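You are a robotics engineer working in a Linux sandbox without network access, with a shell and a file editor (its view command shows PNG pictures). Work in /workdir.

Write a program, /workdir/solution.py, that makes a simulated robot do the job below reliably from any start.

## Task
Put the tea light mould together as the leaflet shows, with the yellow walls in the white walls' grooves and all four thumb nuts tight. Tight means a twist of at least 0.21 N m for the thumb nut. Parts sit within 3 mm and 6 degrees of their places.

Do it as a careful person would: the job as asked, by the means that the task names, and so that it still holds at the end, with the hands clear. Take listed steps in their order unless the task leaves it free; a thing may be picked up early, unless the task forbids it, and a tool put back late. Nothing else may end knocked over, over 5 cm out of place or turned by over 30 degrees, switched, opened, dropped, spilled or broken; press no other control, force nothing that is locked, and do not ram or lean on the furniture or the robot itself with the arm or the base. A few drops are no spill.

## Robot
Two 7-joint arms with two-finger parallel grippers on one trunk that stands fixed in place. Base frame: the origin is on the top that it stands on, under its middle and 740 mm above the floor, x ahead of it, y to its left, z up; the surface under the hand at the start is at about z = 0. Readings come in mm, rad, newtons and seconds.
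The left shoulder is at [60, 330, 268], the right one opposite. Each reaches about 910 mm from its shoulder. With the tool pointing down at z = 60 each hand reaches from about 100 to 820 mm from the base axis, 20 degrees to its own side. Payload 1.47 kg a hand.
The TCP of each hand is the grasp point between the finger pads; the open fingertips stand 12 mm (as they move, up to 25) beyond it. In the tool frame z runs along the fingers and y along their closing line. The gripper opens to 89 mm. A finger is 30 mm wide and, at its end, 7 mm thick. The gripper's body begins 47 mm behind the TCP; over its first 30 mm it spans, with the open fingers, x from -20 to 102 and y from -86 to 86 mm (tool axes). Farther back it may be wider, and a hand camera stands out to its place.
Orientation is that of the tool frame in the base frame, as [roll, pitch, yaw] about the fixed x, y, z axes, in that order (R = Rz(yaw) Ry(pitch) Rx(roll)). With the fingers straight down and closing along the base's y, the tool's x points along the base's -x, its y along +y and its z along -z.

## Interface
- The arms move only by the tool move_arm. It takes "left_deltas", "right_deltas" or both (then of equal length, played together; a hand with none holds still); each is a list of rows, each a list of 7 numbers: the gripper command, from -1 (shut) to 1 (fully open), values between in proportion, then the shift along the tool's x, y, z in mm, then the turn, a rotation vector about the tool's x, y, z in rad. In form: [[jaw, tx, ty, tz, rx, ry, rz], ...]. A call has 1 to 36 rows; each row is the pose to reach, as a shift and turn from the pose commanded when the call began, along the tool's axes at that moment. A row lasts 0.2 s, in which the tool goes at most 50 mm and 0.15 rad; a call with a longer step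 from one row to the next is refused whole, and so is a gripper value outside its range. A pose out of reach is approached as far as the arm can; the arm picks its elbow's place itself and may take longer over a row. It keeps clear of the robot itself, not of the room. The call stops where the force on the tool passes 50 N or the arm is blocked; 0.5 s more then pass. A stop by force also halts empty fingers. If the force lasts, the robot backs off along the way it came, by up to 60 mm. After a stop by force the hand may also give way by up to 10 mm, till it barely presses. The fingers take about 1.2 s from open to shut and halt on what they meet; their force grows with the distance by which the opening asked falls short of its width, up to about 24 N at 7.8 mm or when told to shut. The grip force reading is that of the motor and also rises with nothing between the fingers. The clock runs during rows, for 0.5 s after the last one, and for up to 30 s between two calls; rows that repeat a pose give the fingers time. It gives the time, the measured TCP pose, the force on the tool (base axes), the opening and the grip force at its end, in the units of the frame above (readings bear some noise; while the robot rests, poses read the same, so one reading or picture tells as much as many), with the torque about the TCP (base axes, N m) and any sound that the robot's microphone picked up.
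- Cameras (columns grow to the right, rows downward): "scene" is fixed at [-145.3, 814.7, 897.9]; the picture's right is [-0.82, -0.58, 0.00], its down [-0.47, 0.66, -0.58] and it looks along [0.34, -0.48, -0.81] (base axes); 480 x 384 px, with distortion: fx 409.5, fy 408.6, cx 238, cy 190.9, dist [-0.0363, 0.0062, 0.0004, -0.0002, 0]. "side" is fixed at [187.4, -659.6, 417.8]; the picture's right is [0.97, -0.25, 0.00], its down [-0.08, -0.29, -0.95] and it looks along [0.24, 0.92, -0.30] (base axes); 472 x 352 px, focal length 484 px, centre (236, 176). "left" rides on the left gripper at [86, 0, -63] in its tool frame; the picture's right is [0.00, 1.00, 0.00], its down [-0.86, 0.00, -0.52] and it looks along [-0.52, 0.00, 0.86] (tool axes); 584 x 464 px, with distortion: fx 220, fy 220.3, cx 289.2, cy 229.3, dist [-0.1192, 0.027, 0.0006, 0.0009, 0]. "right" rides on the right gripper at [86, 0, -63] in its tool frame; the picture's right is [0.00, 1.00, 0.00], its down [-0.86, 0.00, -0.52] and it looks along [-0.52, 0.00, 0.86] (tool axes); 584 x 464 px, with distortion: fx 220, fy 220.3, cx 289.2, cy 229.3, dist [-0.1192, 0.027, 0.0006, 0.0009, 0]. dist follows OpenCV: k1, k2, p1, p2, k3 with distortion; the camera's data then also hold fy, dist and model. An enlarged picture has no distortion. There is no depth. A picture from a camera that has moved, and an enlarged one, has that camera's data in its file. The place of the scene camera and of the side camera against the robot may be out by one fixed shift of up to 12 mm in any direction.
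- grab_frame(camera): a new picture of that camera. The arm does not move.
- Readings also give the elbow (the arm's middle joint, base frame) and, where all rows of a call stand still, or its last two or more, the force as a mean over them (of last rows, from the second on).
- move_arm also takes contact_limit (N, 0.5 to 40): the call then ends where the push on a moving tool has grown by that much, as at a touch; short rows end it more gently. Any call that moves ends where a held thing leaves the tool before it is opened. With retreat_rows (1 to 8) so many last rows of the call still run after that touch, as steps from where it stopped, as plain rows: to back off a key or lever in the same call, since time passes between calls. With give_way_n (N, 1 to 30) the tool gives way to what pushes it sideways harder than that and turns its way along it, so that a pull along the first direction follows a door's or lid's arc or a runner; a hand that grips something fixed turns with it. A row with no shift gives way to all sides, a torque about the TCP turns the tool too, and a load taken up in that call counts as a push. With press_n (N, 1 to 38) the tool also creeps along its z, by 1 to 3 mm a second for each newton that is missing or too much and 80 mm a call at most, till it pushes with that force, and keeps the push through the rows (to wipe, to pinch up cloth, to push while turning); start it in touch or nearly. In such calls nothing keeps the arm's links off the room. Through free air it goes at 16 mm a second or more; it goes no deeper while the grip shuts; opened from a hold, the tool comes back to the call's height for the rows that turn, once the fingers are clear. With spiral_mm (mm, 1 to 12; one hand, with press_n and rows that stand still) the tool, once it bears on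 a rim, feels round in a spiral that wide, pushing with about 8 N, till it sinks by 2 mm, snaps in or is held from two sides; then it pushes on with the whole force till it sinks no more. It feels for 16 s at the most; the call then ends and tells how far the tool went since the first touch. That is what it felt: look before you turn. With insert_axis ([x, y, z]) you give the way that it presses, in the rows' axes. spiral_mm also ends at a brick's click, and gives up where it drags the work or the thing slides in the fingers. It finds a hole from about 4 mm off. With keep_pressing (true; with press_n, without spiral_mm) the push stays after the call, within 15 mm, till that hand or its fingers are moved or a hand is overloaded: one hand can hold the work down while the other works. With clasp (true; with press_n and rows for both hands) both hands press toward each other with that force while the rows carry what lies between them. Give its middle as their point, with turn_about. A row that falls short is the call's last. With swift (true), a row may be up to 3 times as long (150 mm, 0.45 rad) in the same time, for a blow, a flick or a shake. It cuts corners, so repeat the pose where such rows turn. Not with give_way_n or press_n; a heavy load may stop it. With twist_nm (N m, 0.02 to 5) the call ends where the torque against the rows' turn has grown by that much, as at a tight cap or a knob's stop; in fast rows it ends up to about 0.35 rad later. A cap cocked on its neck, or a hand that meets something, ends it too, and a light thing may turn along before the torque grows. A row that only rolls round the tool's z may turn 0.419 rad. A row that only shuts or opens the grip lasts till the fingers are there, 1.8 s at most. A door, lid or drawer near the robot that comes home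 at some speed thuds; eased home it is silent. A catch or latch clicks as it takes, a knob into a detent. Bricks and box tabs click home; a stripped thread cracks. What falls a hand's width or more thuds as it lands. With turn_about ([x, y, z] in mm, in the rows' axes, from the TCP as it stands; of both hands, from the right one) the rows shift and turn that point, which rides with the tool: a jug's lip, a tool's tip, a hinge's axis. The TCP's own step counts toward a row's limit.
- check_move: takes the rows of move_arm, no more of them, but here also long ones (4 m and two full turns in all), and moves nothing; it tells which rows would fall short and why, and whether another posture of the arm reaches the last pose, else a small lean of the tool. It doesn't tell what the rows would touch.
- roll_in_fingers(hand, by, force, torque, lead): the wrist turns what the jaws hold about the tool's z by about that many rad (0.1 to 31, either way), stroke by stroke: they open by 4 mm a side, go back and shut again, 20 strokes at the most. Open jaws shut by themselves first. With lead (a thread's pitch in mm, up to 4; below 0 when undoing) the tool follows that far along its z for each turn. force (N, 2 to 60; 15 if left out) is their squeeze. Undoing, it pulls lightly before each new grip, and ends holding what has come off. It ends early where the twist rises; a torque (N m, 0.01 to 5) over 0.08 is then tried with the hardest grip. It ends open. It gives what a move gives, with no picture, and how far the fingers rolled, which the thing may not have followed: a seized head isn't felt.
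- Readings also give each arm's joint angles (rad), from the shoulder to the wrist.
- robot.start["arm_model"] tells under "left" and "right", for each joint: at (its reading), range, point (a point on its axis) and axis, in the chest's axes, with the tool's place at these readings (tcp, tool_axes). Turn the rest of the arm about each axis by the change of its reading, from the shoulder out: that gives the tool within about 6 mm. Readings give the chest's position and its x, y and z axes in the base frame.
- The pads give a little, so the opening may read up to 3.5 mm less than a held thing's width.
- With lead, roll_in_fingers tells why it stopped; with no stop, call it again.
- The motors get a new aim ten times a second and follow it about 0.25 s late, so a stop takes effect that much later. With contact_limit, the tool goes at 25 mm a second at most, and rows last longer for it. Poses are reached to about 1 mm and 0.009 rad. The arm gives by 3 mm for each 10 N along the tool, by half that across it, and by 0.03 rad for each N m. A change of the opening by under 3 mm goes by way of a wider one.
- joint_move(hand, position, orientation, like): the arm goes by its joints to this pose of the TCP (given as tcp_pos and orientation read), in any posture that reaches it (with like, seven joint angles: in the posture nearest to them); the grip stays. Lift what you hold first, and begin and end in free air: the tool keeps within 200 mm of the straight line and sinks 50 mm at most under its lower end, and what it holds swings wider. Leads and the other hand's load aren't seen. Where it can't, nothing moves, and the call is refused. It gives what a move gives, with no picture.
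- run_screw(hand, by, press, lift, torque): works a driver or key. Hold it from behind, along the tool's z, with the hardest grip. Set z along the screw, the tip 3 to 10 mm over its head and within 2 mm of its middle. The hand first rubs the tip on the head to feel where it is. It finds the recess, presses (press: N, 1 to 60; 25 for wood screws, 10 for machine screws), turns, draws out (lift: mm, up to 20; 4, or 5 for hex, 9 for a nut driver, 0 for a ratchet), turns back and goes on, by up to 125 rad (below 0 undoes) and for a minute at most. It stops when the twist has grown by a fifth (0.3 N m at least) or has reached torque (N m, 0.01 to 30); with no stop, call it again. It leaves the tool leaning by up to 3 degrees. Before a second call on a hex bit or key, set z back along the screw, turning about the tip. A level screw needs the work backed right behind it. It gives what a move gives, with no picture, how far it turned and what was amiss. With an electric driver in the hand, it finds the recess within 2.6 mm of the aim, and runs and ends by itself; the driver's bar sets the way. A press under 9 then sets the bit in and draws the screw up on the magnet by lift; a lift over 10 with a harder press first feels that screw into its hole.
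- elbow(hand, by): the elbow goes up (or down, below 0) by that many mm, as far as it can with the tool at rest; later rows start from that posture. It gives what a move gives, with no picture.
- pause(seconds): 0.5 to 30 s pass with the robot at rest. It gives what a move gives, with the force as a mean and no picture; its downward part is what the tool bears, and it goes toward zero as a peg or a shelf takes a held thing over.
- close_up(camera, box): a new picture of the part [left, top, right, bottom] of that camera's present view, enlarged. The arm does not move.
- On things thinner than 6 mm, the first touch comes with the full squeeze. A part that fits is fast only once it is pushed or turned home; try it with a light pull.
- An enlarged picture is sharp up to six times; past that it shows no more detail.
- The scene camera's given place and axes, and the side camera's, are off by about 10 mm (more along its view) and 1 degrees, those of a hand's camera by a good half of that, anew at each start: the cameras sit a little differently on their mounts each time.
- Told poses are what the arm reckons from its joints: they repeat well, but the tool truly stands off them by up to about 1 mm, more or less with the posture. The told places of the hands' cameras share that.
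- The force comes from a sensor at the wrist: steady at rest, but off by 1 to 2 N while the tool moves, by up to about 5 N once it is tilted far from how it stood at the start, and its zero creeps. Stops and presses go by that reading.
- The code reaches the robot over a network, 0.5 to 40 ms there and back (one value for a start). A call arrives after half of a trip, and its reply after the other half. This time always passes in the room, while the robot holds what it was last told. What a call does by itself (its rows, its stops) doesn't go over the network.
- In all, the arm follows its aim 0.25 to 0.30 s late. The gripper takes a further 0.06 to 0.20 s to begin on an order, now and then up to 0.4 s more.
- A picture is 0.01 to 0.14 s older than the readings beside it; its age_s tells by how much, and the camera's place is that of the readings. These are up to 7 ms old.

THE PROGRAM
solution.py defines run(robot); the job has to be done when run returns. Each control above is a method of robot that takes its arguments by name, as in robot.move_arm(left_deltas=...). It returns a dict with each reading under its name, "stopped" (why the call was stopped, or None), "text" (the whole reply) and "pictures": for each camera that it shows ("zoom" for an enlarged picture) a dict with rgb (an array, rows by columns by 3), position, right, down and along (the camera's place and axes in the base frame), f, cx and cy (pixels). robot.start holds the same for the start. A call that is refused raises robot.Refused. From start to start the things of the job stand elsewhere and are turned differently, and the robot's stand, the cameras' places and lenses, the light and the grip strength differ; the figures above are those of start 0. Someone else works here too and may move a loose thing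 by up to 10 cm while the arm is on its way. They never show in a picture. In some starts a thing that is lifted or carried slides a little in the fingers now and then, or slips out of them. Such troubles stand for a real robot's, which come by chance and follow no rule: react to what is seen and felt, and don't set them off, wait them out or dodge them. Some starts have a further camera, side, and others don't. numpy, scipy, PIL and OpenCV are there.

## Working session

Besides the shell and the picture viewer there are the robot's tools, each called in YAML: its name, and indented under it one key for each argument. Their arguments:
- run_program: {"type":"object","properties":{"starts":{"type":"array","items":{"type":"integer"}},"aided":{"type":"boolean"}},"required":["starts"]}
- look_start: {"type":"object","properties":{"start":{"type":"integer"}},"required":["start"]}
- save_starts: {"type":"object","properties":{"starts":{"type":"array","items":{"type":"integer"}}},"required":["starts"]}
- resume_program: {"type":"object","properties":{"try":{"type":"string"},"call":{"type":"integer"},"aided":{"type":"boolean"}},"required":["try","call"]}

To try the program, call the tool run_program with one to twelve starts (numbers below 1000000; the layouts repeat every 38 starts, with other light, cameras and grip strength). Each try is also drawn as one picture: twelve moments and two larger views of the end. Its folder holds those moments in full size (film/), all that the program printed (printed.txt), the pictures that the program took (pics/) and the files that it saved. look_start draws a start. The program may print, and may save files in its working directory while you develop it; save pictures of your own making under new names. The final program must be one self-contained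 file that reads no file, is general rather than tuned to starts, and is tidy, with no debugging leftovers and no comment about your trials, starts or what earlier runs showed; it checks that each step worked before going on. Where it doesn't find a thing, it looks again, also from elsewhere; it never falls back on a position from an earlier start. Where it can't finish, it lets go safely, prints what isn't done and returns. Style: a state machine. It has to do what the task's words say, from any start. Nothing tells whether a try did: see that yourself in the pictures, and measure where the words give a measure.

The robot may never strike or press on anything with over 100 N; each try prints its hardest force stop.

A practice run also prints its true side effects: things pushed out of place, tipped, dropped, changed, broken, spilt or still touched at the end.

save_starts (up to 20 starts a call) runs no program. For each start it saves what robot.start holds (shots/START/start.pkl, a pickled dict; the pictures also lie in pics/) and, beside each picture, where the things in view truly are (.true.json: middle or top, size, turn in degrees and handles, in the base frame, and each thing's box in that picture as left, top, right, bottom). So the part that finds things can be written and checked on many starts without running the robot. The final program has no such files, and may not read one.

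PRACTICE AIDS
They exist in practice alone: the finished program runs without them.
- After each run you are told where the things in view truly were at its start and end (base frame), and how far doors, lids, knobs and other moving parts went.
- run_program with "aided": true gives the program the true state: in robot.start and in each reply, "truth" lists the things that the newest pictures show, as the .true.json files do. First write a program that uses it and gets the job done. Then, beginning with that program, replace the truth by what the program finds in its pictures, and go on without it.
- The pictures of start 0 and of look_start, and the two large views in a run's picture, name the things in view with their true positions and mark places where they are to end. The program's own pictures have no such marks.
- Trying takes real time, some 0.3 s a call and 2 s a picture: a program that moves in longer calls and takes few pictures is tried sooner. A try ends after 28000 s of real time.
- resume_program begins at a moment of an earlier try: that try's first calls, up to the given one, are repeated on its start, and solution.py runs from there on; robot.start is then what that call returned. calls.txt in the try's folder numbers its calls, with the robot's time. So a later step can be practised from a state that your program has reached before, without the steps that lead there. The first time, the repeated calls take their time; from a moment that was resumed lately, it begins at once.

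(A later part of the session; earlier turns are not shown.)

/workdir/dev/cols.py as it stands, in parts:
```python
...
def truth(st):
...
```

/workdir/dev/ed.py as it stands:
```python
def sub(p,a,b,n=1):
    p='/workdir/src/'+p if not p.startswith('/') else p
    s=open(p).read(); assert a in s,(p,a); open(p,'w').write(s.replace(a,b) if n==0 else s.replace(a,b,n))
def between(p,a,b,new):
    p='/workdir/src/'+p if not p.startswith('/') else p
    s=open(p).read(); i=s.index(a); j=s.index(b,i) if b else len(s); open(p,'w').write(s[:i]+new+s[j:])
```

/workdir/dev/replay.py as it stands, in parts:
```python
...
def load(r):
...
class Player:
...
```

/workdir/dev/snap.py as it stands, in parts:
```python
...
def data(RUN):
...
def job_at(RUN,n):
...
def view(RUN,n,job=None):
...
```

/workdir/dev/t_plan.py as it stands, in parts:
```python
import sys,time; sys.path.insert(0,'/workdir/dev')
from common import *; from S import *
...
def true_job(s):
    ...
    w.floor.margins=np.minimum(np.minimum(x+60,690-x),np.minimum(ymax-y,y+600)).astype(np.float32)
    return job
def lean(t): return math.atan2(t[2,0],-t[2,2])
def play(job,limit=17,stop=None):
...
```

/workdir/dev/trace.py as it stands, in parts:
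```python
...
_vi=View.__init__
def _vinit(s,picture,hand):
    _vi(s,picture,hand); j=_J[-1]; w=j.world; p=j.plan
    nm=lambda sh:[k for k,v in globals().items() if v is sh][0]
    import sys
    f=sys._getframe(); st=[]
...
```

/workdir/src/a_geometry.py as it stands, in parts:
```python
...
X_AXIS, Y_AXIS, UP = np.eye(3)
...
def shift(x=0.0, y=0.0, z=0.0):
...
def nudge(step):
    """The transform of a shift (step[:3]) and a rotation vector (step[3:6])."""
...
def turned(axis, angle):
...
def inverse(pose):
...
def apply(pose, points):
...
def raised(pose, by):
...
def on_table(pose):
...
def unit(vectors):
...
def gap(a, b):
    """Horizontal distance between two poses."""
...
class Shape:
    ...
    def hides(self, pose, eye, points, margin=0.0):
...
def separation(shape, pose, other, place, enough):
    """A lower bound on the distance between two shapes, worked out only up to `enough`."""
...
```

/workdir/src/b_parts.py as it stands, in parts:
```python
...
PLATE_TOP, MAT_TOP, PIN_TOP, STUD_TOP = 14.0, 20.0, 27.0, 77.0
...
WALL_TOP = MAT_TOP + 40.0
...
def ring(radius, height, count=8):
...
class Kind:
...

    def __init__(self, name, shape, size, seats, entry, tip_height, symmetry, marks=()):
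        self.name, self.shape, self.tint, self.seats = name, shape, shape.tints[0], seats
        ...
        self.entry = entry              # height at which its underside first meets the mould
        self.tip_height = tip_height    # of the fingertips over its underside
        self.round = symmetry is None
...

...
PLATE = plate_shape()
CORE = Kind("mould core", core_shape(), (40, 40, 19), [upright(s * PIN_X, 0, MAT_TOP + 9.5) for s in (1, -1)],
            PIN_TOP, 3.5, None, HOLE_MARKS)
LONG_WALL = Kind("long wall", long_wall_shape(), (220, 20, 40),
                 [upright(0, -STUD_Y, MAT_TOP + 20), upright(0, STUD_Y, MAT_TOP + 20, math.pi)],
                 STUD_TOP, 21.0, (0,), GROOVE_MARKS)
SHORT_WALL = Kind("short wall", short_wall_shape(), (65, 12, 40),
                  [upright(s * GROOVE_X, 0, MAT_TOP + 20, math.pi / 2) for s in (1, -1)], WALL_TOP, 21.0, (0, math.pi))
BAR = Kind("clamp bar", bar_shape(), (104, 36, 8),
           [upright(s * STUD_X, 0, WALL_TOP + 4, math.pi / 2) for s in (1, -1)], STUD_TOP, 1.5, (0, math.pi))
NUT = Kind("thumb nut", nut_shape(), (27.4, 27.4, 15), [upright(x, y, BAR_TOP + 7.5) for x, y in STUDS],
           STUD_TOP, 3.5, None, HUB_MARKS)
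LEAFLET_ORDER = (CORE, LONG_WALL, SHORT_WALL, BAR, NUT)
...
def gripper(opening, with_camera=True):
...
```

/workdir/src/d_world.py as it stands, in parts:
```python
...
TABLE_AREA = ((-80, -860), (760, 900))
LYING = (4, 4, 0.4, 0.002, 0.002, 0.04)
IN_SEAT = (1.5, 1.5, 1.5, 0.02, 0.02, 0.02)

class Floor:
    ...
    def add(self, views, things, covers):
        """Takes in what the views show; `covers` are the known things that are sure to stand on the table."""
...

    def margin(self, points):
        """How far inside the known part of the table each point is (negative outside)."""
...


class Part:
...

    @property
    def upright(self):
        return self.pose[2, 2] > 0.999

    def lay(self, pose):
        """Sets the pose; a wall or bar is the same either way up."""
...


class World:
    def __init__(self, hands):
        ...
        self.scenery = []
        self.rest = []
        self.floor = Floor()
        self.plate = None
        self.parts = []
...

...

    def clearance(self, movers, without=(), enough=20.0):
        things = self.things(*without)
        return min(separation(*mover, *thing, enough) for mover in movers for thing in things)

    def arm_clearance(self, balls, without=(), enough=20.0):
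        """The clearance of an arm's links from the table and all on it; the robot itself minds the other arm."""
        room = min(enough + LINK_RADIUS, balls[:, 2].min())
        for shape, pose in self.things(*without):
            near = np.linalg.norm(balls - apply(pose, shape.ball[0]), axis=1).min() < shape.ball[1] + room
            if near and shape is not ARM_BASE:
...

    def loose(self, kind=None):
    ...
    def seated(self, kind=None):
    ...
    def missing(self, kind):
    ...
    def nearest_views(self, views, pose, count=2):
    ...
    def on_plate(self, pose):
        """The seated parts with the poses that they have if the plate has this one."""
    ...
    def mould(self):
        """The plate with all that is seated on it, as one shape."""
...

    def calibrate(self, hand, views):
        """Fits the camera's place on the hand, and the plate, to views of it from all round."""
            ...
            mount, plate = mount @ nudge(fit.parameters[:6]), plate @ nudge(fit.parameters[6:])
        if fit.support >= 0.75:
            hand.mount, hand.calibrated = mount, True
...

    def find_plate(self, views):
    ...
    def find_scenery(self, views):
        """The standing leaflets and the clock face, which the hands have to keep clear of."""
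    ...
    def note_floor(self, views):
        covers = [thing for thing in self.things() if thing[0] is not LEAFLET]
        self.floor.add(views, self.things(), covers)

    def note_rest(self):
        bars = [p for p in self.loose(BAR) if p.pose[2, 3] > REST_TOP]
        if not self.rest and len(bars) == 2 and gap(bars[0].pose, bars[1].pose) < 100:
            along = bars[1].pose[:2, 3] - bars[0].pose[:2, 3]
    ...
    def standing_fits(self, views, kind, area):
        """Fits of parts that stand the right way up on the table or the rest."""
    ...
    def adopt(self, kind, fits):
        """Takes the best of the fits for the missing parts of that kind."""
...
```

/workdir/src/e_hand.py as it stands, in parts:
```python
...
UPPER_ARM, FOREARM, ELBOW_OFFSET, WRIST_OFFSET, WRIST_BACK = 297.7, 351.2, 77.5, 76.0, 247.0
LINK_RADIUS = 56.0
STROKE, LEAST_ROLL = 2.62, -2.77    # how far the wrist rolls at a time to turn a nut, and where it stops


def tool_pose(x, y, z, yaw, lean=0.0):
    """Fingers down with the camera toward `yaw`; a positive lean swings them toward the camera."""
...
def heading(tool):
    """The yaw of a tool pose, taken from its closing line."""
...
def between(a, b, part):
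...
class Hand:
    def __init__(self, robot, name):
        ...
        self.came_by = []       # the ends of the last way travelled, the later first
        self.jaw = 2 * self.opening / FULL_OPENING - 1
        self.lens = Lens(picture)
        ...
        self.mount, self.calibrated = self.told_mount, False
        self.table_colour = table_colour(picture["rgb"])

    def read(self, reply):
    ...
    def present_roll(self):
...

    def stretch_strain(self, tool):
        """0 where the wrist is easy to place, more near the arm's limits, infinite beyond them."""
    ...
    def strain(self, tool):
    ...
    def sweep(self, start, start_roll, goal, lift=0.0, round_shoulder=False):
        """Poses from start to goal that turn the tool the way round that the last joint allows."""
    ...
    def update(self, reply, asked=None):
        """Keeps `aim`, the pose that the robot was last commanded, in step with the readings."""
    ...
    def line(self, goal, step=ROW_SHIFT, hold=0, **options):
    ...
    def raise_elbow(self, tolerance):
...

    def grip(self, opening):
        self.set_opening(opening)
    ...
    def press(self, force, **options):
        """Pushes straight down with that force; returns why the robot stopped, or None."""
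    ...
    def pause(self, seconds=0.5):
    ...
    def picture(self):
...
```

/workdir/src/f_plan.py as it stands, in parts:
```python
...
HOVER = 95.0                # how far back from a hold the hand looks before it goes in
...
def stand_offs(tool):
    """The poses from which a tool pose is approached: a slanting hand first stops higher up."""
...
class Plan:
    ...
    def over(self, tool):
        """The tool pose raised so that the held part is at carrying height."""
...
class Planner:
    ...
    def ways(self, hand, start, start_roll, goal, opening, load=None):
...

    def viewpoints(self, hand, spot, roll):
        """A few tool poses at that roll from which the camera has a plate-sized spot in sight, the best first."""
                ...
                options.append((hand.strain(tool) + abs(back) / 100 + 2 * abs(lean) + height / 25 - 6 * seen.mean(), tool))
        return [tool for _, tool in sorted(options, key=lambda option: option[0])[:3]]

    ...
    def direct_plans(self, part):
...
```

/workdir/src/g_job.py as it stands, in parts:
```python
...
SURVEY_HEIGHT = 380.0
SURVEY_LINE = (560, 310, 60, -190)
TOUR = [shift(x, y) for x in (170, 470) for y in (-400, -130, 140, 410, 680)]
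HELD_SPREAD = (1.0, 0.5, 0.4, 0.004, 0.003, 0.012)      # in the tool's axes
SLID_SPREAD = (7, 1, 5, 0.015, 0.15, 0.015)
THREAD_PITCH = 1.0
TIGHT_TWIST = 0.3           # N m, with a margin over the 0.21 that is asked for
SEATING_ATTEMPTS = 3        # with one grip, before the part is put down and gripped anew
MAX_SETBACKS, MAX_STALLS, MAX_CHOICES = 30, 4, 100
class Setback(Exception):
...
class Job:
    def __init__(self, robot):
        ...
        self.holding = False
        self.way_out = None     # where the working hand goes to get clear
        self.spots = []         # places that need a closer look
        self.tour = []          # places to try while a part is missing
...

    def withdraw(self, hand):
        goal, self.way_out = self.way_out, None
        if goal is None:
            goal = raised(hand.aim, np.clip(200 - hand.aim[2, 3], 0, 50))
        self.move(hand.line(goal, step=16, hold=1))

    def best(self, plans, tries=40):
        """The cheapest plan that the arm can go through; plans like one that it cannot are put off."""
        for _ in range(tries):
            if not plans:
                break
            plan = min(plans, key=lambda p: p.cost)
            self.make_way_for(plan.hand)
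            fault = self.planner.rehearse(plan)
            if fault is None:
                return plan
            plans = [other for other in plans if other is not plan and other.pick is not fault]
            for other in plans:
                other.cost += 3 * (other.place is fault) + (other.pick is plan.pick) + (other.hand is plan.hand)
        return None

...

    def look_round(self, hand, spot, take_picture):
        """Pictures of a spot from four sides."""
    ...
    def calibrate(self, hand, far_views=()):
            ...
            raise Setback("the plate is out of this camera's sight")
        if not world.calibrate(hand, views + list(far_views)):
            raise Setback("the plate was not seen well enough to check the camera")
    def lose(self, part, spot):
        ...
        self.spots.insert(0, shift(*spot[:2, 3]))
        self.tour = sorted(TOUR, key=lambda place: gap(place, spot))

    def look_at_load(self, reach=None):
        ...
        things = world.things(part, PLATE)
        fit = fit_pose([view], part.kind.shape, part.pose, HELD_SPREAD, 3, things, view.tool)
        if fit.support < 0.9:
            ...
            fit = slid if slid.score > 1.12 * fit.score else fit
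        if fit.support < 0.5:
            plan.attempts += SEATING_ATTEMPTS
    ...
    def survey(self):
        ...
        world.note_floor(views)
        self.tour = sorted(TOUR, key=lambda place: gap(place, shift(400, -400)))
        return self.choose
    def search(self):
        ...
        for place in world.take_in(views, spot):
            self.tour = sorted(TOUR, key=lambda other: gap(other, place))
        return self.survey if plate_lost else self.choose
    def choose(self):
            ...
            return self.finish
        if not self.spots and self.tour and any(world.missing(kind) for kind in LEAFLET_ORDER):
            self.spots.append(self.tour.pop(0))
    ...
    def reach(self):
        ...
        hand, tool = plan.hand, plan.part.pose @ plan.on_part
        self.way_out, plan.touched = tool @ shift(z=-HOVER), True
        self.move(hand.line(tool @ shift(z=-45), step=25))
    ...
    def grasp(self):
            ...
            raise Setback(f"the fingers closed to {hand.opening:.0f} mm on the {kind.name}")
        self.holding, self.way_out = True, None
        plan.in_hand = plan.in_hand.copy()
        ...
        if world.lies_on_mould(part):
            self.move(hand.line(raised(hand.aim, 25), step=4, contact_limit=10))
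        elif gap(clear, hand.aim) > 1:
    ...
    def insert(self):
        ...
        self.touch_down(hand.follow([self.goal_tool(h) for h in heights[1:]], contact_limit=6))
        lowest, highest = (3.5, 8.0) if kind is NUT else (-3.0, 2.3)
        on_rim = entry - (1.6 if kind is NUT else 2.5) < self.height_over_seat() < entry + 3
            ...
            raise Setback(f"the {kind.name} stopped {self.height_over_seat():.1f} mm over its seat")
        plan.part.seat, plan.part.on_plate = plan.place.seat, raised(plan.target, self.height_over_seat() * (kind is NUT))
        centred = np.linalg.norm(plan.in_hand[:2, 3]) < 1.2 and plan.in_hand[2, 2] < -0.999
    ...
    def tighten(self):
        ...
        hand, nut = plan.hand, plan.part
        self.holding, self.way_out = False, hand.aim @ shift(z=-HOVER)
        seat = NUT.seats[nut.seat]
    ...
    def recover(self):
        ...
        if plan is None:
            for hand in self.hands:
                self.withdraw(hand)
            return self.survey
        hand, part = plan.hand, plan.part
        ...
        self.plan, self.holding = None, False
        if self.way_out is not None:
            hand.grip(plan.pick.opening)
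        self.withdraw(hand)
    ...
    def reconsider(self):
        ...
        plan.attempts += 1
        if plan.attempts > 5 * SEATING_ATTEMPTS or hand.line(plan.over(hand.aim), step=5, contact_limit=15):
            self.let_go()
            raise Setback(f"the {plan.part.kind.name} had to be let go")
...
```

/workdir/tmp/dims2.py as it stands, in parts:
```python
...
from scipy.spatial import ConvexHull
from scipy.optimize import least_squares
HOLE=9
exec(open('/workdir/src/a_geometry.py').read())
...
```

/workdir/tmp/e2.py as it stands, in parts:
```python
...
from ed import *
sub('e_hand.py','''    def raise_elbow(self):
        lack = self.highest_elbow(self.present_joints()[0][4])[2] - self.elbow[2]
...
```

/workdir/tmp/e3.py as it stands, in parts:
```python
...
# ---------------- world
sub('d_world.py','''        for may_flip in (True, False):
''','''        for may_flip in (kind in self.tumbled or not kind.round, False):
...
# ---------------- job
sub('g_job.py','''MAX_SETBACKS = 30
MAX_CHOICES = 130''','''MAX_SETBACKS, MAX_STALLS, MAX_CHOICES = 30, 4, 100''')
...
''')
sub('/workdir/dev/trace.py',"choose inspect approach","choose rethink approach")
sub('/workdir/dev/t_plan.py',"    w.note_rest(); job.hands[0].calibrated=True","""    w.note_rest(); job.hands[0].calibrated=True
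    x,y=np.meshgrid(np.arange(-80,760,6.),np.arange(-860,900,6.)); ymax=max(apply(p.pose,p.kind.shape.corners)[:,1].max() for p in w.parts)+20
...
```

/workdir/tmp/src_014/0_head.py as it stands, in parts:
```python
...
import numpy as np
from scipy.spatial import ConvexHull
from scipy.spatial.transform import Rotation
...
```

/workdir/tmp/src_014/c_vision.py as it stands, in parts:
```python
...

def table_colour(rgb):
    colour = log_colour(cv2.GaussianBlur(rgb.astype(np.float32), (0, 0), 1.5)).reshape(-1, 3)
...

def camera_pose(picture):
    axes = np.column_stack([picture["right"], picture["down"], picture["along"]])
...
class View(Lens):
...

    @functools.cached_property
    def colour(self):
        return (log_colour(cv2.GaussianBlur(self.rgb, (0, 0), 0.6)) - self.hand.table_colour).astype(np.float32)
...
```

View /workdir/tmp/a.png

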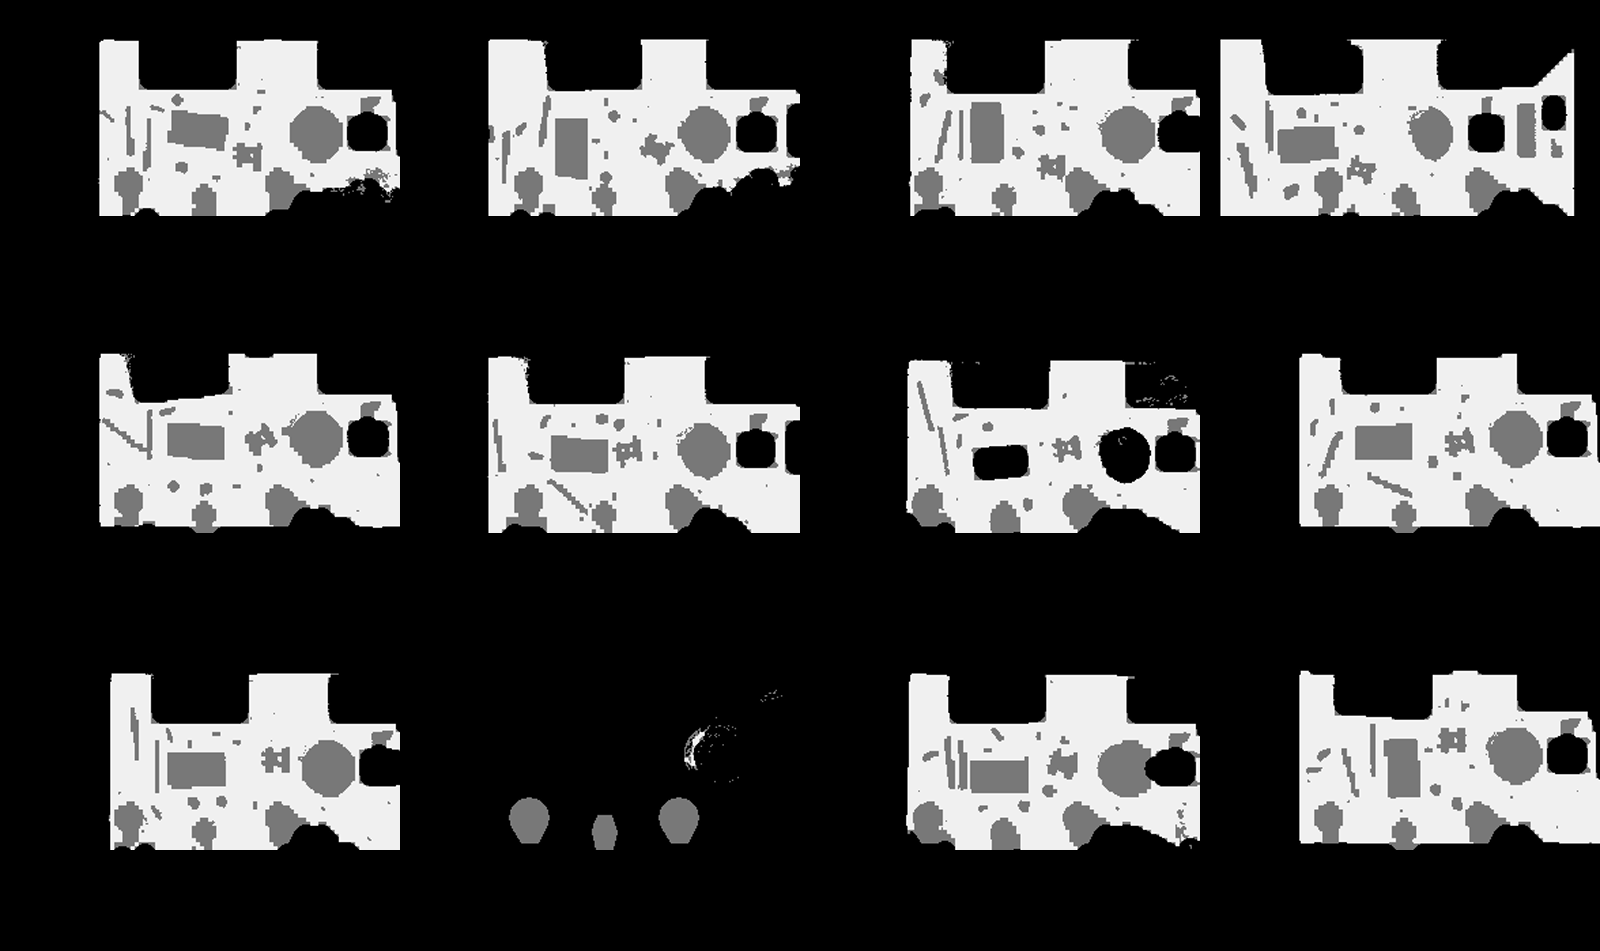

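```bash
cd /workdir && cp -r src tmp/src_016 && cat > tmp/e1.py <<'E'
import sys; sys.path.insert(0,'/workdir/dev')
from ed import *
# --- table colour
between('c_vision.py','def table_colour(rgb):','def camera_pose','')
sub('c_vision.py','''    @functools.cached_property
    def colour(self):''','''    def table_colour(self):
        """The commonest colour of the table ahead of the robot."""
        points = np.array(list(itertools.product(range(150, 460, 6), range(-300, 400, 6), [0.0])))
        colours = self.values(log_colour(cv2.GaussianBlur(self.rgb, (0, 0), 1.0)), points[self.sees(points, [])])
        counts, *bins = np.histogram2d(*colours[:, :2].T, 80, [(-1, 1)] * 2)
        peak = np.unravel_index(cv2.GaussianBlur(counts, (0, 0), 1.2).argmax(), counts.shape)
        commonest = [edges[i:i + 2].mean() for edges, i in zip(bins, peak)]
        return np.median(colours[np.linalg.norm(colours[:, :2] - commonest, axis=1) < 0.08], axis=0)

    @functools.cached_property
    def colour(self):''')
sub('e_hand.py','self.table_colour = table_colour(picture["rgb"])','self.table_colour = View(picture, self).table_colour()')
# --- in-hand fit
sub('g_job.py','''HELD_SPREAD = (1.0, 0.5, 0.4, 0.004, 0.003, 0.012)      # in the tool's axes
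SLID_SPREAD = (7, 1, 5, 0.015, 0.15, 0.015)
''','''SAGGED = (0.5, 0.5, 4, 0.004, 0.003, 0.012)     # how a held part may have moved, in upright axes
ASKEW = (7, 1, 5, 0.015, 0.15, 0.015)           # the same after a knock, in the tool's axes
''')
between('g_job.py','        fit = fit_pose([view], part.kind.shape, part.pose, HELD_SPREAD','        if fit.support < 0.5:','''        fit = fit_pose([view], part.kind.shape, part.pose, SAGGED, 9, things, turned(UP, heading(view.tool)))
        if fit.support < (0.95 if plan.attempts else 0.8):
            askew = fit_pose([view], part.kind.shape, part.pose, ASKEW, 14, things, view.tool)
            askew = fit_pose([view], part.kind.shape, askew.pose, np.divide(ASKEW, 3), 3, things, view.tool)
            fit = askew if askew.score > 1.12 * fit.score else fit
''')
# --- insert
between('g_job.py','        lowest, highest = (3.5, 8.0) if kind is NUT','        plan.part.seat, plan.part.on_plate = plan.place.seat','''        if 1.2 < self.height_over_seat() < kind.guided or kind is NUT:
            self.touch_down(hand.press(7 if kind is NUT else 14))
        on_rim = entry - 2.4 < self.height_over_seat() < entry + 3
        if on_rim and (kind.round or plan.attempts):
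            self.touch_down(hand.press(10, spiral_mm=4))
        lowest, highest = (3.0, entry - 1.4) if kind is NUT else (-5.0, min(entry - 2.4, 7.0))
        if not lowest < self.height_over_seat() < highest:
            raise Setback(f"the {kind.name} stopped {self.height_over_seat():.1f} mm over its seat")
''')
sub('b_parts.py','def __init__(self, name, shape, size, seats, entry, tip_height, symmetry, marks=()):','def __init__(self, name, shape, size, seats, entry, guided, tip_height, symmetry, marks=()):')
sub('b_parts.py','''        self.tip_height = tip_height ''','''        self.guided = guided            # height over its seat from which it can be pressed home without jamming
        self.tip_height = tip_height ''')
sub('b_parts.py','PIN_TOP, 3.5, None','PIN_TOP, 6.0, 3.5, None')
sub('b_parts.py','STUD_TOP, 21.0, (0,)','STUD_TOP, 9.0, 21.0, (0,)')
sub('b_parts.py',', WALL_TOP, 21.0, (0, math.pi))',',\n                  WALL_TOP, 39.0, 21.0, (0, math.pi))')
sub('b_parts.py',', STUD_TOP, 1.5, (0, math.pi))',',\n           STUD_TOP, 7.0, 1.5, (0, math.pi))')
sub('b_parts.py','STUD_TOP, 3.5, None','STUD_TOP, 12.0, 3.5, None')
sub('g_job.py','if 1.2 < self.height_over_seat() < kind.guided or kind is NUT:','if 1.2 < self.height_over_seat() < kind.guided:')
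sub('g_job.py','step=4, contact_limit=10))','step=4, contact_limit=LIFT_LIMIT))')
sub('g_job.py','''        if plan.attempts > 5 * SEATING_ATTEMPTS or hand.line(plan.over(hand.aim), step=5, contact_limit=15):
''','''        self.move(hand.line(raised(hand.tool, 0.5)))
        if plan.attempts > 5 * SEATING_ATTEMPTS or hand.line(plan.over(hand.aim), step=5, contact_limit=LIFT_LIMIT):
''')
sub('g_job.py','THREAD_PITCH = 1.0\n','THREAD_PITCH = 1.0\nLIFT_LIMIT = 7.0            # N; half of what would lift the plate along with a part that has jammed\n')
# --- way out belongs to the hand
s=open('/workdir/src/g_job.py').read()
s=s.replace('        self.way_out = None     # where the working hand goes to get clear\n','')
s=s.replace('self.way_out, plan.touched = tool @ shift(z=-HOVER), True','hand.among_things = plan.touched = True')
s=s.replace('self.holding, self.way_out = True, None','self.holding, hand.among_things = True, False')
s=s.replace('self.holding, self.way_out = False, hand.aim @ shift(z=-HOVER)','self.holding, hand.among_things = False, True')
s=s.replace('if self.way_out is not None:\n            hand.grip','if hand.among_things:\n            hand.grip')
open('/workdir/src/g_job.py','w').write(s)
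between('g_job.py','    def withdraw(self, hand):','    def best(','''    def withdraw(self, hand):
        """Draws the fingers back from among things, or else lifts the hand a little."""
        goal = raised(hand.aim, np.clip(200 - hand.aim[2, 3], 0, 50))
        if hand.among_things:
            goal = hand.aim @ shift(z=-HOVER)
        self.move(hand.line(goal, step=16, hold=1))
        if hand.among_things and np.linalg.norm(hand.tool[:3, 3] - goal[:3, 3]) > HOVER / 2:
            hand.raise_elbow(0)
            raise Setback("the hand did not get clear")
        hand.among_things = False

    def straighten(self, hand):
        """Brings an arm back into its usual posture if slanting work has left its wrist bent over backward."""
        if hand.wrist_backward:
            self.make_way_for(hand)
            self.travel(hand, tool_pose(300, 0.75 * hand.shoulder[1], SURVEY_HEIGHT, 0.0))
        if hand.wrist_backward:
            self.move(hand.take_usual_posture())

''')
sub('g_job.py','''        if not self.spots and self.tour and''','''        for hand in self.hands:
            self.straighten(hand)
        if not self.spots and self.tour and''')
sub('e_hand.py','''        self.jaw = 2 * self.opening''','''        self.among_things = False
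        self.jaw = 2 * self.opening''')
sub('e_hand.py','''    def stretch_strain(self, tool):''','''    @property
    def wrist_backward(self):
        return self.joints[5] < 0 and self.may_change_posture

    def stretch_strain(self, tool):''')
sub('e_hand.py','''        self.among_things = False
''','''        self.among_things, self.may_change_posture = False, True
''')
sub('e_hand.py','''    def grip(self, opening):''','''    def take_usual_posture(self):
        """Keeps the tool's pose, but with the joints near the middle of their ranges; a refusal is final."""
        self.may_change_posture = False
        orientation = Rotation.from_matrix(self.aim[:3, :3]).as_euler("xyz")
        reply = self.robot.joint_move(hand=self.name, position=self.aim[:3, 3].tolist(),
                                      orientation=orientation.tolist(), like=USUAL_POSTURE)
        self.update(reply, self.aim)
        self.may_change_posture = self.joints[5] > 0
        return reply["stopped"]

    def grip(self, opening):''')
sub('e_hand.py','LINK_RADIUS = 56.0\n','LINK_RADIUS = 56.0\nUSUAL_POSTURE = [0.0, 0.0, 0.0, 1.9, 0.0, 1.5, 0.0]\n')
# --- the room's walls
sub('d_world.py','''        self.rest = []
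        self.floor''','''        self.rest = []
        self.bounds = np.full(2, math.inf)      # ahead and to the left: walls may stand beyond
        self.floor''')
between('d_world.py','    def clearance(self, movers','        for shape, pose in self.things(*without):','''    def clearance(self, movers, without=(), enough=20.0):
        things = self.things(*without)
        to_walls = min((self.bounds - apply(pose, shape.corners)[:, :2]).min() for shape, pose in movers)
        return min(to_walls, *(separation(*mover, *thing, enough) for mover in movers for thing in things))

    def arm_clearance(self, balls, without=(), enough=20.0):
        """The clearance of an arm's links from the room and all in it; the robot itself minds the other arm."""
        room = min(enough + LINK_RADIUS, balls[:, 2].min(), (self.bounds - balls[:, :2]).min())
''')
sub('d_world.py','''        self.floor.add(views, self.things(), covers)
''','''        self.floor.add(views, self.things(), covers)
        ahead, left = self.floor.extent()
        backs = [apply(pose, shape.corners)[:, 0].max() for shape, pose in self.scenery]
        self.bounds = np.array([max([ahead] + backs), left + 400])
''')
sub('d_world.py','''    def margin(self, points):''','''    def extent(self):
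        """How far the known part of the table goes ahead and to the left."""
        return np.percentile(np.argwhere(self.margins > 0), 99.8, axis=0)[::-1] * self.CELL + TABLE_AREA[0]

    def margin(self, points):''')
sub('d_world.py','''    def note_rest(self):''','''    def tour(self, start):
        """Spots from which the whole table within reach is seen, the nearest to the start first."""
        left = self.floor.extent()[1]
        rows = np.linspace(-400, min(left - 100, 680), 5 if left > 600 else 4)
        return sorted((shift(x, y) for x in (170, 470) for y in rows), key=lambda spot: gap(spot, start))

    def note_rest(self):''')
s=open('/workdir/src/g_job.py').read()
s=s.replace('TOUR = [shift(x, y) for x in (170, 470) for y in (-400, -130, 140, 410, 680)]\n','')
s=s.replace('self.tour = sorted(TOUR, key=lambda place: gap(place, spot))','self.tour = self.world.tour(spot)')
s=s.replace('self.tour = sorted(TOUR, key=lambda place: gap(place, shift(400, -400)))','self.tour = world.tour(shift(400, -400))')
s=s.replace('self.tour = sorted(TOUR, key=lambda other: gap(other, place))','self.tour = world.tour(place)')
assert 'TOUR' not in s and 'way_out' not in s
open('/workdir/src/g_job.py','w').write(s)
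sub('/workdir/dev/t_plan.py','    return job\n','    w.bounds=np.array([max([690]+[apply(p,s.corners)[:,0].max() for s,p in w.scenery]),ymax+400.]); return job\n')
sub('/workdir/dev/trace.py','_vi(s,picture,hand); j=_J[-1]','_vi(s,picture,hand)\n    if not _J: return\n    j=_J[-1]')
E
python3 tmp/e1.py && cat > tmp/k1.py <<'E'
"""calibration capture test: recorded views, perturbed told mounts"""
import sys,glob,time; sys.path.insert(0,'/workdir/dev')
from snap import *
k=float(sys.argv[1]); N=int(sys.argv[2]); rng=np.random.default_rng(1); tot=[0,0]
for RUN in sys.argv[3:]:
  c,sn=data(RUN)
  for hn in('left','right'):
    cal=[n for n in sorted(sn) if 'calibrate' in sn[n]['stack'] and sn[n]['hand']==hn][:4]
    after=[n for n in sorted(sn) if sn[n]['hand']==hn and sn[n]['cal']]
    if not cal or not after: continue
    true=sn[after[0]]['mount']; tplate=sn[after[0]]['plate']; out=[]
    for i in range(N):
        j=job_at(RUN,cal[0]); h=j.hand; w=j.world
        e=np.r_[rng.normal(size=3),rng.normal(size=3)]; e[:3]*=k*11/np.linalg.norm(e[:3]); e[3:]*=k*.022/np.linalg.norm(e[3:])
        h.mount=true@nudge(e); h.calibrated=False; far=[]
        if hn=='left':
            sv=[view(RUN,n,j) for n in sorted(sn)[:4]]; w.plate=None
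            if not w.find_plate(sv): out.append('noplate'); tot[1]+=1; continue
            far=w.nearest_views(sv,w.plate,3)
        views=[view(RUN,n,j) for n in cal]; t=time.time()
        ok=w.calibrate(h,views+far); m=inverse(true)@h.mount
        good=ok and np.linalg.norm(m[:3,3])<1.5; tot[0]+=good; tot[1]+=1
        out.append(f"{np.linalg.norm(m[:3,3]):.1f}" if ok else 'FAIL')
    print(RUN,hn[0],len(cal),len(w.seated()),' '.join(out),f'{time.time()-t:.1f}s',flush=True)
print(tot)
E
python3 tmp/k1.py 1 4 16:39 16:44 16:47 16:50 16:53 > tmp/k1a.txt 2>&1 & python3 tmp/k1.py 1 4 16:55 16:63 16:69 16:73 16:74 > tmp/k1b.txt 2>&1; wait; cat tmp/k1a.txt tmp/k1b.txt
```

```text
16:39 l 4 0 FAIL 0.0 FAIL 0.0 1.6s
16:39 r 4 7 0.2 0.1 0.3 2.0 1.5s
16:44 l 4 0 FAIL 0.0 0.1 0.1 1.3s
16:44 r 4 11 1.6 0.3 1.6 1.5 1.4s
16:47 l 4 0 0.0 0.0 0.0 0.0 1.0s
16:50 l 4 0 FAIL FAIL FAIL FAIL 1.6s
16:53 l 4 0 FAIL 0.0 0.0 0.0 1.7s
16:53 r 4 7 1.2 0.5 0.9 1.6 1.5s
[np.int64(20), 32]
16:55 l 4 0 FAIL 0.0 FAIL 0.0 1.6s
16:63 l 4 0 0.0 FAIL FAIL 0.0 1.5s
16:63 r 4 7 1.5 0.7 1.0 1.6 1.0s
16:69 l 4 0 0.0 0.0 FAIL 0.0 1.5s
16:69 r 4 7 1.7 1.1 1.9 1.5 1.4s
16:73 l 4 0 0.0 FAIL FAIL FAIL 1.6s
16:73 r 4 0 1.2 1.9 1.2 0.7 0.8s
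16:74 l 4 0 0.0 0.0 0.0 0.0 1.4s
16:74 r 4 1 0.2 0.8 0.1 1.2 0.6s
[np.int64(22), 36]
```

```bash
cd /workdir && cat > tmp/e2.py <<'E'
import sys; sys.path.insert(0,'/workdir/dev')
from ed import *
between('d_world.py','    def calibrate(self, hand, views):','        if fit.support >= 0.75:','''    def first_guess(self, hand, views):
        """The camera's mount and the plate's pose that best explain where each view by itself shows the plate."""
        plate, things, rim = on_table(self.plate), self.things(PLATE, *self.seated()), ring(110, MAT_TOP, 4)
        sightings = []
        for view in views:
            fit = fit_pose([view], self.mould(), plate, (16, 16, 0.1, 0.001, 0.001, 0.01), 45, things, only=COLOURED)
            fit = fit_pose([view], self.mould(), fit.pose, (4, 4, 7, 0.01, 0.01, 0.02), 12, things, only=COLOURED)
            if fit.support > 0.6:
                sightings.append((view, apply(inverse(view.camera) @ fit.pose, rim)))

        def misses(x):
            mount, points = hand.mount @ nudge(x[:6]), apply(plate @ nudge(x[6:]), rim)
            return np.concatenate([x / CALIBRATION_SPREAD] + [
                (view.pixels(apply(inverse(view.tool @ mount), points)) - view.pixels(seen)).ravel()
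                * seen[:, 2].mean() / view.focal[0] for view, seen in sightings])

        x = least_squares(misses, np.zeros(12), loss="soft_l1", x_scale=CALIBRATION_SPREAD, max_nfev=40).x
        return hand.mount @ nudge(x[:6]), plate @ nudge(x[6:])

    def calibrate(self, hand, views):
        """Fits the camera's place on the hand, and the plate, to views of it from all round."""
        mount, plate = self.first_guess(hand, views)
        things = self.things(PLATE, *self.seated())
        for reach, spread, shape, only in ((7, 0.5, self.mould(), COLOURED), (2, 0.4, PLATE, None)):
            fit = Fit(views, shape, lambda x, view: (view.tool @ mount @ nudge(x[:6]), plate @ nudge(x[6:])),
                      spread * CALIBRATION_SPREAD, reach, things + self.on_plate(plate) * (shape is PLATE), only)
            mount, plate = mount @ nudge(fit.parameters[:6]), plate @ nudge(fit.parameters[6:])
''')
sub('d_world.py','IN_SEAT = ','CALIBRATION_SPREAD = np.array([6, 6, 8, 0.01, 0.01, 0.01, 10, 10, 0.1, 0.001, 0.001, 0.02])   # camera, then plate\nIN_SEAT = ')
sub('0_head.py','from scipy.spatial import ConvexHull','from scipy.optimize import least_squares\nfrom scipy.spatial import ConvexHull')
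E
python3 tmp/e2.py
python3 tmp/k1.py 1.2 4 16:39 16:44 16:47 16:50 16:53 > tmp/k1a.txt 2>&1 & python3 tmp/k1.py 1.2 4 16:55 16:63 16:69 16:73 16:74 > tmp/k1b.txt 2>&1; wait; cat tmp/k1a.txt tmp/k1b.txt
```

```text
16:39 l 4 0 0.0 0.0 0.0 0.0 2.0s
16:39 r 4 7 0.3 0.5 0.2 2.0 2.1s
16:44 l 4 0 0.1 0.0 0.1 0.1 1.6s
16:44 r 4 11 2.0 2.0 2.2 1.7 1.7s
16:47 l 4 0 0.0 0.0 0.0 0.0 1.7s
16:50 l 4 0 0.0 0.0 0.0 0.0 1.7s
16:53 l 4 0 0.0 0.0 0.0 0.0 1.8s
16:53 r 4 7 1.7 3.4 0.9 1.9 1.8s
[np.int64(24), 32]
16:55 l 4 0 0.0 0.0 0.0 0.0 1.9s
16:63 l 4 0 0.0 0.0 0.0 0.0 2.0s
16:63 r 4 7 1.7 0.7 1.1 1.7 1.5s
16:69 l 4 0 0.0 0.0 0.0 0.0 1.7s
16:69 r 4 7 2.2 1.1 2.4 2.0 1.7s
16:73 l 4 0 0.0 0.0 0.0 0.1 1.7s
16:73 r 4 0 1.5 2.2 1.3 0.8 1.3s
16:74 l 4 0 0.1 0.1 0.1 0.1 2.0s
16:74 r 4 1 0.3 0.8 0.0 1.3 1.0s
[np.int64(29), 36]
```

```bash
cd /workdir && cat > tmp/e3.py <<'E'
import sys; sys.path.insert(0,'/workdir/dev')
from ed import *
between('g_job.py','    def look_round(self','        if not world.calibrate(hand','''    def look_round(self, hand, spot, take_picture, rolls=(-2.1, -0.7, 0.7, 2.1), heights=(175, 300)):
        """Pictures of a spot from several sides."""
        views = []
        for roll in rolls[::1 if hand.present_roll() < 0 else -1]:
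            if any(self.try_travel(hand, tool) for tool in self.planner.viewpoints(hand, spot, roll, heights)):
                hand.pause()
                views.append(take_picture())
        return views

    def calibrate(self, hand, far_views=()):
        """Finds how the hand's camera really sits, from pictures of the plate taken from afar and all round."""
        world = self.world
        take_picture = functools.partial(hand.close_up, PLATE, world.plate, 35)
        far_views = far_views or self.look_round(hand, world.plate, take_picture, [0.0], [SURVEY_HEIGHT])
        views = self.look_round(hand, world.plate, take_picture)
        if len(views) < 2:
            raise Setback("the plate is out of this camera's sight")
''')
sub('g_job.py','views + list(far_views)','views + far_views')
between('f_plan.py','    def viewpoints(self','        return [tool for _, tool in sorted(options','''    def viewpoints(self, hand, spot, roll, heights):
        """A few tool poses at that roll from which the camera has a plate-sized spot in sight, the best first."""
        away = spot[:2, 3] - hand.shoulder[:2]
        bearing, distance = math.atan2(away[1], away[0]), np.linalg.norm(away)
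        rim = apply(spot, ring(1.0, MAT_TOP, 12) * (125, 70, 1))
        aside, options = upright(0, 0, 0, bearing + roll)[:2, 1] * 55, []
        for back, lean, height in itertools.product((0, 60, -60, 130, -130, 220, -220), (0.0, 0.35, -0.35), heights):
            tool = tool_pose(*hand.shoulder[:2] + unit(away) * (distance - back) + aside, height, bearing + roll, lean)
            camera, fingers = tool @ hand.mount, gripper(round(hand.opening), False)
            seen = hand.lens.shows(apply(inverse(camera), rim), 15) & ~fingers.hides(tool, camera[:3, 3], rim, 3)
            safe = height >= 300 or self.world.floor.margin([tool[:3, 3], camera[:3, 3]]).min() > 0
            safe = safe and hand.strain(tool) < 4 and all(self.room(hand, tool, hand.opening, None, 25) >= 24)
            if safe and seen.mean() > 0.5:
                price = hand.strain(tool) + abs(back) / 100 + 2 * abs(lean) + height / 25 - 6 * seen.mean()
                options.append((price, tool))
''')
E
python3 tmp/e3.py; cat > dev/t_survey.py <<'E'
"""the survey, replayed from the recorded pictures"""
import sys,glob,time; sys.path.insert(0,'/workdir/dev')
from snap import *; from common import *
for RUN in sys.argv[1:]:
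    c,sn=data(RUN); job=Job(replay.Player(c)); w=job.world; h=job.hands[0]; job.hand=h; t=time.time()
    ns=sorted(sn); views=[view(RUN,n,job) for n in ns[:4]]
    w.find_scenery(views); ok=w.find_plate(views); w.note_floor(views)
    cal=[view(RUN,n,job) for n in ns[4:8] if 'calibrate' in sn[n]['stack']]
    ok2=cal and w.calibrate(h,cal+w.nearest_views(views,w.plate,3)); w.find_scenery(views)
    for kind in LEAFLET_ORDER: w.adopt(kind,w.standing_fits(views,kind,TABLE_AREA))
    w.note_rest(); w.note_floor(views)
    T=truth(int(RUN.split(':')[1])%38); err=[]
    for p in w.parts:
        d=[np.linalg.norm(np.array(q['centre'][:2])-p.pose[:2,3]) for q in T if NAMES.get(q['name']) is p.kind]; err.append(min(d,default=-1))
    print(RUN,ok,ok2,'missing',[w.missing(k) for k in LEAFLET_ORDER],'scenery',len(w.scenery),'rest',len(w.rest),'bounds',w.bounds,'err',np.round(sorted(err)[-4:],1),h.table_colour,f'{time.time()-t:.0f}s',flush=True)
E
python3 dev/t_survey.py 16:39 16:44 16:47 16:50 16:53 16:55 14:1 14:15 14:22 > tmp/k1a.txt 2>&1 & python3 dev/t_survey.py 16:60 16:63 16:69 16:70 16:73 16:74 14:31 14:5 14:8 > tmp/k1b.txt 2>&1; wait; cat tmp/k1a.txt tmp/k1b.txt; for s in 39 44 47 50 53 55 63 69 73 74; do head -1 runs/016_start$s/trace.txt | grep -o "missing.*"; done
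```

```text
16:39 True True missing [0, 0, 0, 0, 0] scenery 3 rest 1 bounds [694. 860.] err [1.  1.1 1.1 1.5] [-0.18 -0.24  4.51] 20s
16:44 True True missing [0, 0, 0, 0, 0] scenery 3 rest 1 bounds [694. 908.] err [1.  1.  1.  3.1] [-0.12 -0.24  4.5 ] 19s
16:47 True True missing [0, 0, 0, 0, 0] scenery 3 rest 1 bounds [694. 812.] err [0.8 1.  1.1 1.3] [-0.19 -0.21  4.54] 19s
16:50 True True missing [0, 0, 0, 0, 0] scenery 3 rest 1 bounds [ 694. 1208.] err [1.3 1.3 1.6 3.4] [-0.18 -0.2   4.6 ] 17s
16:53 True True missing [0, 0, 0, 0, 0] scenery 3 rest 1 bounds [729.33 860.  ] err [0.7 0.7 1.1 1.8] [-0.11 -0.22  4.64] 20s
16:55 True True missing [0, 0, 0, 0, 0] scenery 3 rest 1 bounds [694. 920.] err [1.1 1.2 2.  2.5] [-0.16 -0.21  4.33] 18s
14:1 True True missing [0, 0, 0, 0, 0] scenery 3 rest 1 bounds [688. 866.] err [0.6 0.7 0.8 0.8] [-0.16 -0.14  4.57] 17s
14:15 True True missing [0, 0, 0, 0, 0] scenery 3 rest 1 bounds [730.97 860.  ] err [1.4 1.6 2.  2.9] [-0.19 -0.19  4.41] 19s
14:22 True True missing [0, 0, 0, 0, 0] scenery 3 rest 1 bounds [688. 812.] err [0.9 1.  1.6 2.6] [-0.1  -0.26  4.53] 18s
16:60 True True missing [0, 0, 0, 0, 0] scenery 3 rest 1 bounds [694. 824.] err [0.9 1.1 1.2 1.7] [-0.16 -0.21  4.51] 21s
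16:63 True True missing [0, 0, 0, 0, 0] scenery 3 rest 1 bounds [728.9 866. ] err [0.7 1.  1.2 1.4] [-0.21 -0.17  4.66] 19s
16:69 True True missing [0, 0, 0, 0, 0] scenery 3 rest 1 bounds [694. 812.] err [0.6 0.6 0.6 0.9] [-0.17 -0.22  4.58] 19s
16:70 True [] missing [0, 0, 0, 0, 0] scenery 3 rest 0 bounds [741.43 878.  ] err [ 14.3  14.5 230.2 241.5] [ 0.   -0.31  4.49] 17s
16:73 True True missing [0, 0, 0, 0, 0] scenery 3 rest 1 bounds [694. 824.] err [2.4 2.4 2.4 2.5] [-0.15 -0.22  4.57] 19s
16:74 True True missing [0, 0, 0, 0, 0] scenery 3 rest 1 bounds [728.62 860.  ] err [1.4 1.4 1.5 2. ] [-0.12 -0.24  4.52] 18s
14:31 True True missing [0, 0, 0, 0, 0] scenery 3 rest 1 bounds [688. 830.] err [2.  2.1 2.4 2.7] [-0.16 -0.22  4.53] 19s
14:5 True True missing [0, 0, 0, 0, 0] scenery 3 rest 1 bounds [ 729.25 1082.  ] err [0.9 0.9 1.  1.1] [-0.15 -0.21  4.72] 15s
14:8 True True missing [0, 0, 0, 0, 0] scenery 3 rest 1 bounds [728.04 962.  ] err [0.7 0.9 0.9 1. ] [-0.18 -0.2   4.51] 18s
missing [0, 0, 0, 0, 0] scenery 3 rest 1
missing [0, 0, 0, 0, 0] scenery 3 rest 1
missing [0, 0, 0, 0, 0] scenery 3 rest 1
missing [0, 0, 0, 0, 0] scenery 3 rest 1
missing [0, 0, 0, 0, 0] scenery 3 rest 1
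missing [0, 0, 0, 0, 0] scenery 3 rest 1
missing [0, 0, 0, 0, 0] scenery 3 rest 1
missing [0, 0, 0, 0, 0] scenery 3 rest 1
missing [0, 0, 0, 0, 0] scenery 3 rest 1
missing [0, 0, 0, 0, 0] scenery 3 rest 1
```

```bash
cd /workdir && python3 - <<'E'
import sys; sys.path.insert(0,'dev')
import replay
for R,a,b in(('16:69',156,163),('16:74',359,366)):
    c=replay.load(R)
    for n in range(a,b+1):
        nm,kw,rep=c[n]; h='left' if R=='16:69' else 'right'
        print(R,n,nm,len(kw.get(h+'_deltas',[])),(rep if isinstance(rep,str) else rep['text'][:260] if nm=='check_move' else (rep.get(h+'_tcp_pos'),rep.get(h+'_orientation'),rep.get(h+'_joint angles'),rep.get('t'))))
E
```

```text
16:69 156 move_arm 8 ([269.2, 108.1, 161.1], [3.142, -0.003, 0.033], [0.176, -0.599, 0.623, 2.69, 0.4, 0.993, 0.518], 209.9)
16:69 157 close_up 0 (None, None, None, None)
16:69 158 check_move 12 every row is in reach
16:69 159 check_move 31 every row is in reach
16:69 160 check_move 6 every row is in reach
16:69 161 move_arm 7 ([340.1, 248.9, 298.9], [3.135, 0.002, 0.0], [0.009, -0.665, 0.197, 2.405, 0.131, 1.395, 0.143], 212.6)
16:69 162 check_move 6 every row is in reach
16:69 163 move_arm 7 ([271.0, 108.6, 150.4], [3.141, 0.0, 0.019], [0.171, -0.567, 0.634, 2.704, 0.403, 0.951, 0.504], 214.9)
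16:74 359 move_arm 8 ([371.3, 47.1, 192.6], [-3.14, 0.014, -1.547], [1.468, 0.11, -0.609, 2.04, 0.084, 1.002, 2.363], 819.4)
16:74 360 close_up 0 (None, None, None, None)
16:74 361 check_move 9 every row is in reach
16:74 362 check_move 28 every row is in reach
16:74 363 check_move 13 every row is in reach
16:74 364 move_arm 14 ([340.3, -248.1, 300.3], [-3.14, 0.002, 0.0], [1.333, -0.934, -0.682, 2.361, -0.529, 1.587, 0.873], 826.9)
16:74 365 check_move 10 every row is in reach
16:74 366 move_arm 11 ([371.6, 50.3, 133.7], [3.138, 0.002, 1.084], [2.897, -0.499, -1.906, 2.066, -0.578, 0.984, 0.213], 829.8)
```

```bash
cd /workdir && cat > tmp/e4.py <<'E'
import sys; sys.path.insert(0,'/workdir/dev')
from ed import *
between('g_job.py','    def travel(self, hand','        raise Setback("no clear way")','''    def travel(self, hand, goal, load=None):
        """Goes to the goal through free air: directly, from above, by the hand's easiest place, or back as it came."""
        middle, above = tool_pose(340, 0.75 * hand.shoulder[1], 300, 0.0), raised(goal, 130)
        for detour in ([], [above], [middle], [middle, above], hand.came_by + [middle]):
            legs = zip(detour, detour[1:] + [goal])
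            if (all(any(self.planner.ways(hand, a, hand.roll(a), b, hand.opening, load)) for a, b in legs)
                    and all(self.try_travel(hand, stop, load) for stop in detour + [goal])):
                return
''')
E
python3 tmp/e4.py; python3 - <<'E'
import sys; sys.path.insert(0,'dev')
from snap import *
for R,n,xy in(('16:69',157,(81,211)),('16:74',360,(570,-186))):
    j=job_at(R,n); v=view(R,n,j); h=j.hand; h.aim=h.tool; w=j.world; w.bounds=np.array([729.,860])
    part=min(w.loose(),key=lambda p:gap(p.pose,shift(*xy)))
    plans=sorted(j.planner.direct_plans(part),key=lambda p:p.cost)[:3]
    for plan in plans:
        g=stand_offs(plan.pick.tool)[0]; hh=plan.hand; mid=tool_pose(340,.75*hh.shoulder[1],300,0); ab=raised(g,130)
        f=lambda a,b:any(j.planner.ways(hh,a,hh.roll(a),b,plan.pick.opening))
        print(R,hh.name,round(plan.cost,1),round(hh.roll(g),2),j.planner.room(hh,g,plan.pick.opening),hh.stretch_strain(g),'direct',f(hh.aim,g),'mid',f(mid,g),'above',f(hh.aim,ab),f(mid,ab),f(ab,g))
E
```

```text
16:69 left 15.0 -0.82 [16. 16.] 0.0 direct False mid False above False False True
16:69 left 15.3 -0.82 [16. 16.] 0.0 direct False mid False above False False True
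16:74 right 1.7 -1.06 [16.   11.01] 0.0 direct False mid False above True True False
16:74 right 1.8 -1.06 [16.   11.01] 0.0 direct False mid False above True True False
16:74 right 1.8 -1.06 [16.   11.01] 0.0 direct False mid False above True True False
```

```bash
cd /workdir && python3 - <<'E'
import sys; sys.path.insert(0,'dev')
from snap import *
for R,n,xy in(('16:69',157,(81,211)),('16:74',360,(570,-186))):
    j=job_at(R,n); v=view(R,n,j); h=j.hand; h.aim=h.tool; w=j.world; w.bounds=np.array([729.,860])
    part=min(w.loose(),key=lambda p:gap(p.pose,shift(*xy)))
    plan=min(j.planner.direct_plans(part),key=lambda p:p.cost)
    g=stand_offs(plan.pick.tool)[0]; hh=plan.hand; mid=tool_pose(340,.75*hh.shoulder[1],300,0); ab=raised(g,130)
    for a,b,l in((ab,g,0),(mid,g,0),(mid,g,170),(mid,ab,0)):
        print(R,l,' | '.join(f"{p[:3,3].round()} {j.planner.room(hh,p,plan.pick.opening).round()} {hh.stretch_strain(p):.0f}" for p in hh.sweep(a,hh.roll(a),b,l)[-7:]).replace('.',''))
E
```

```text
16:69 0 [ 38 182 242] [16 16] 0 | [ 38 182 198] [16 16] 0 | [ 38 182 155] [16 16] 0 | [ 38 182 133] [16 16] 0
16:69 0 [108 197 172] [16 16] 1 | [ 95 194 165] [16 16] 2 | [ 83 191 158] [16 16] 2 | [ 71 189 151] [16 13] 1 | [ 58 186 144] [16 13] 1 | [ 45 183 137] [16 16] 0 | [ 38 182 133] [16 16] 0
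16:69 170 [108 197 328] [16 16] 1 | [ 95 194 293] [16 16] 2 | [ 83 191 258] [16 16] 2 | [ 71 189 224] [16 16] 1 | [ 58 186 188] [16 14] 1 | [ 45 183 152] [16 16] 0 | [ 38 182 133] [16 16] 0
16:69 0 [108 197 272] [16 16] 1 | [ 95 194 270] [16 16] 2 | [ 83 191 269] [16 16] 2 | [ 71 189 267] [16 16] 1 | [ 58 186 266] [16 13] 1 | [ 45 183 264] [16 16] 0 | [ 38 182 263] [16 16] 0
16:74 0 [ 570 -186  232] [16 16] 0 | [ 570 -186  188] [16 14] 0 | [ 570 -186  145] [16  8] 0 | [ 570 -186  123] [16 11] 0
16:74 0 [ 389 -234  262] [16 16] 0 | [ 422 -225  237] [16 16] 0 | [ 455 -217  212] [16 16] 0 | [ 488 -208  186] [16 16] 0 | [ 520 -199  161] [16 16] 0 | [ 553 -190  136] [16 11] 0 | [ 570 -186  123] [16 11] 0
16:74 170 [ 504 -204  344] [16 16] 0 | [ 520 -199  307] [16 16] 0 | [ 531 -196  267] [16 16] 0 | [ 542 -193  226] [16 16] 0 | [ 553 -190  185] [16 16] 0 | [ 564 -187  144] [16  9] 0 | [ 570 -186  123] [16 11] 0
16:74 0 [ 359 -242  296] [16 16] 0 | [ 397 -232  288] [16 16] 0 | [ 435 -222  281] [16 16] 0 | [ 474 -212  273] [16 16] 0 | [ 512 -201  265] [16 16] 0 | [ 550 -191  257] [16 16] 0 | [ 570 -186  253] [16 16] 0
```

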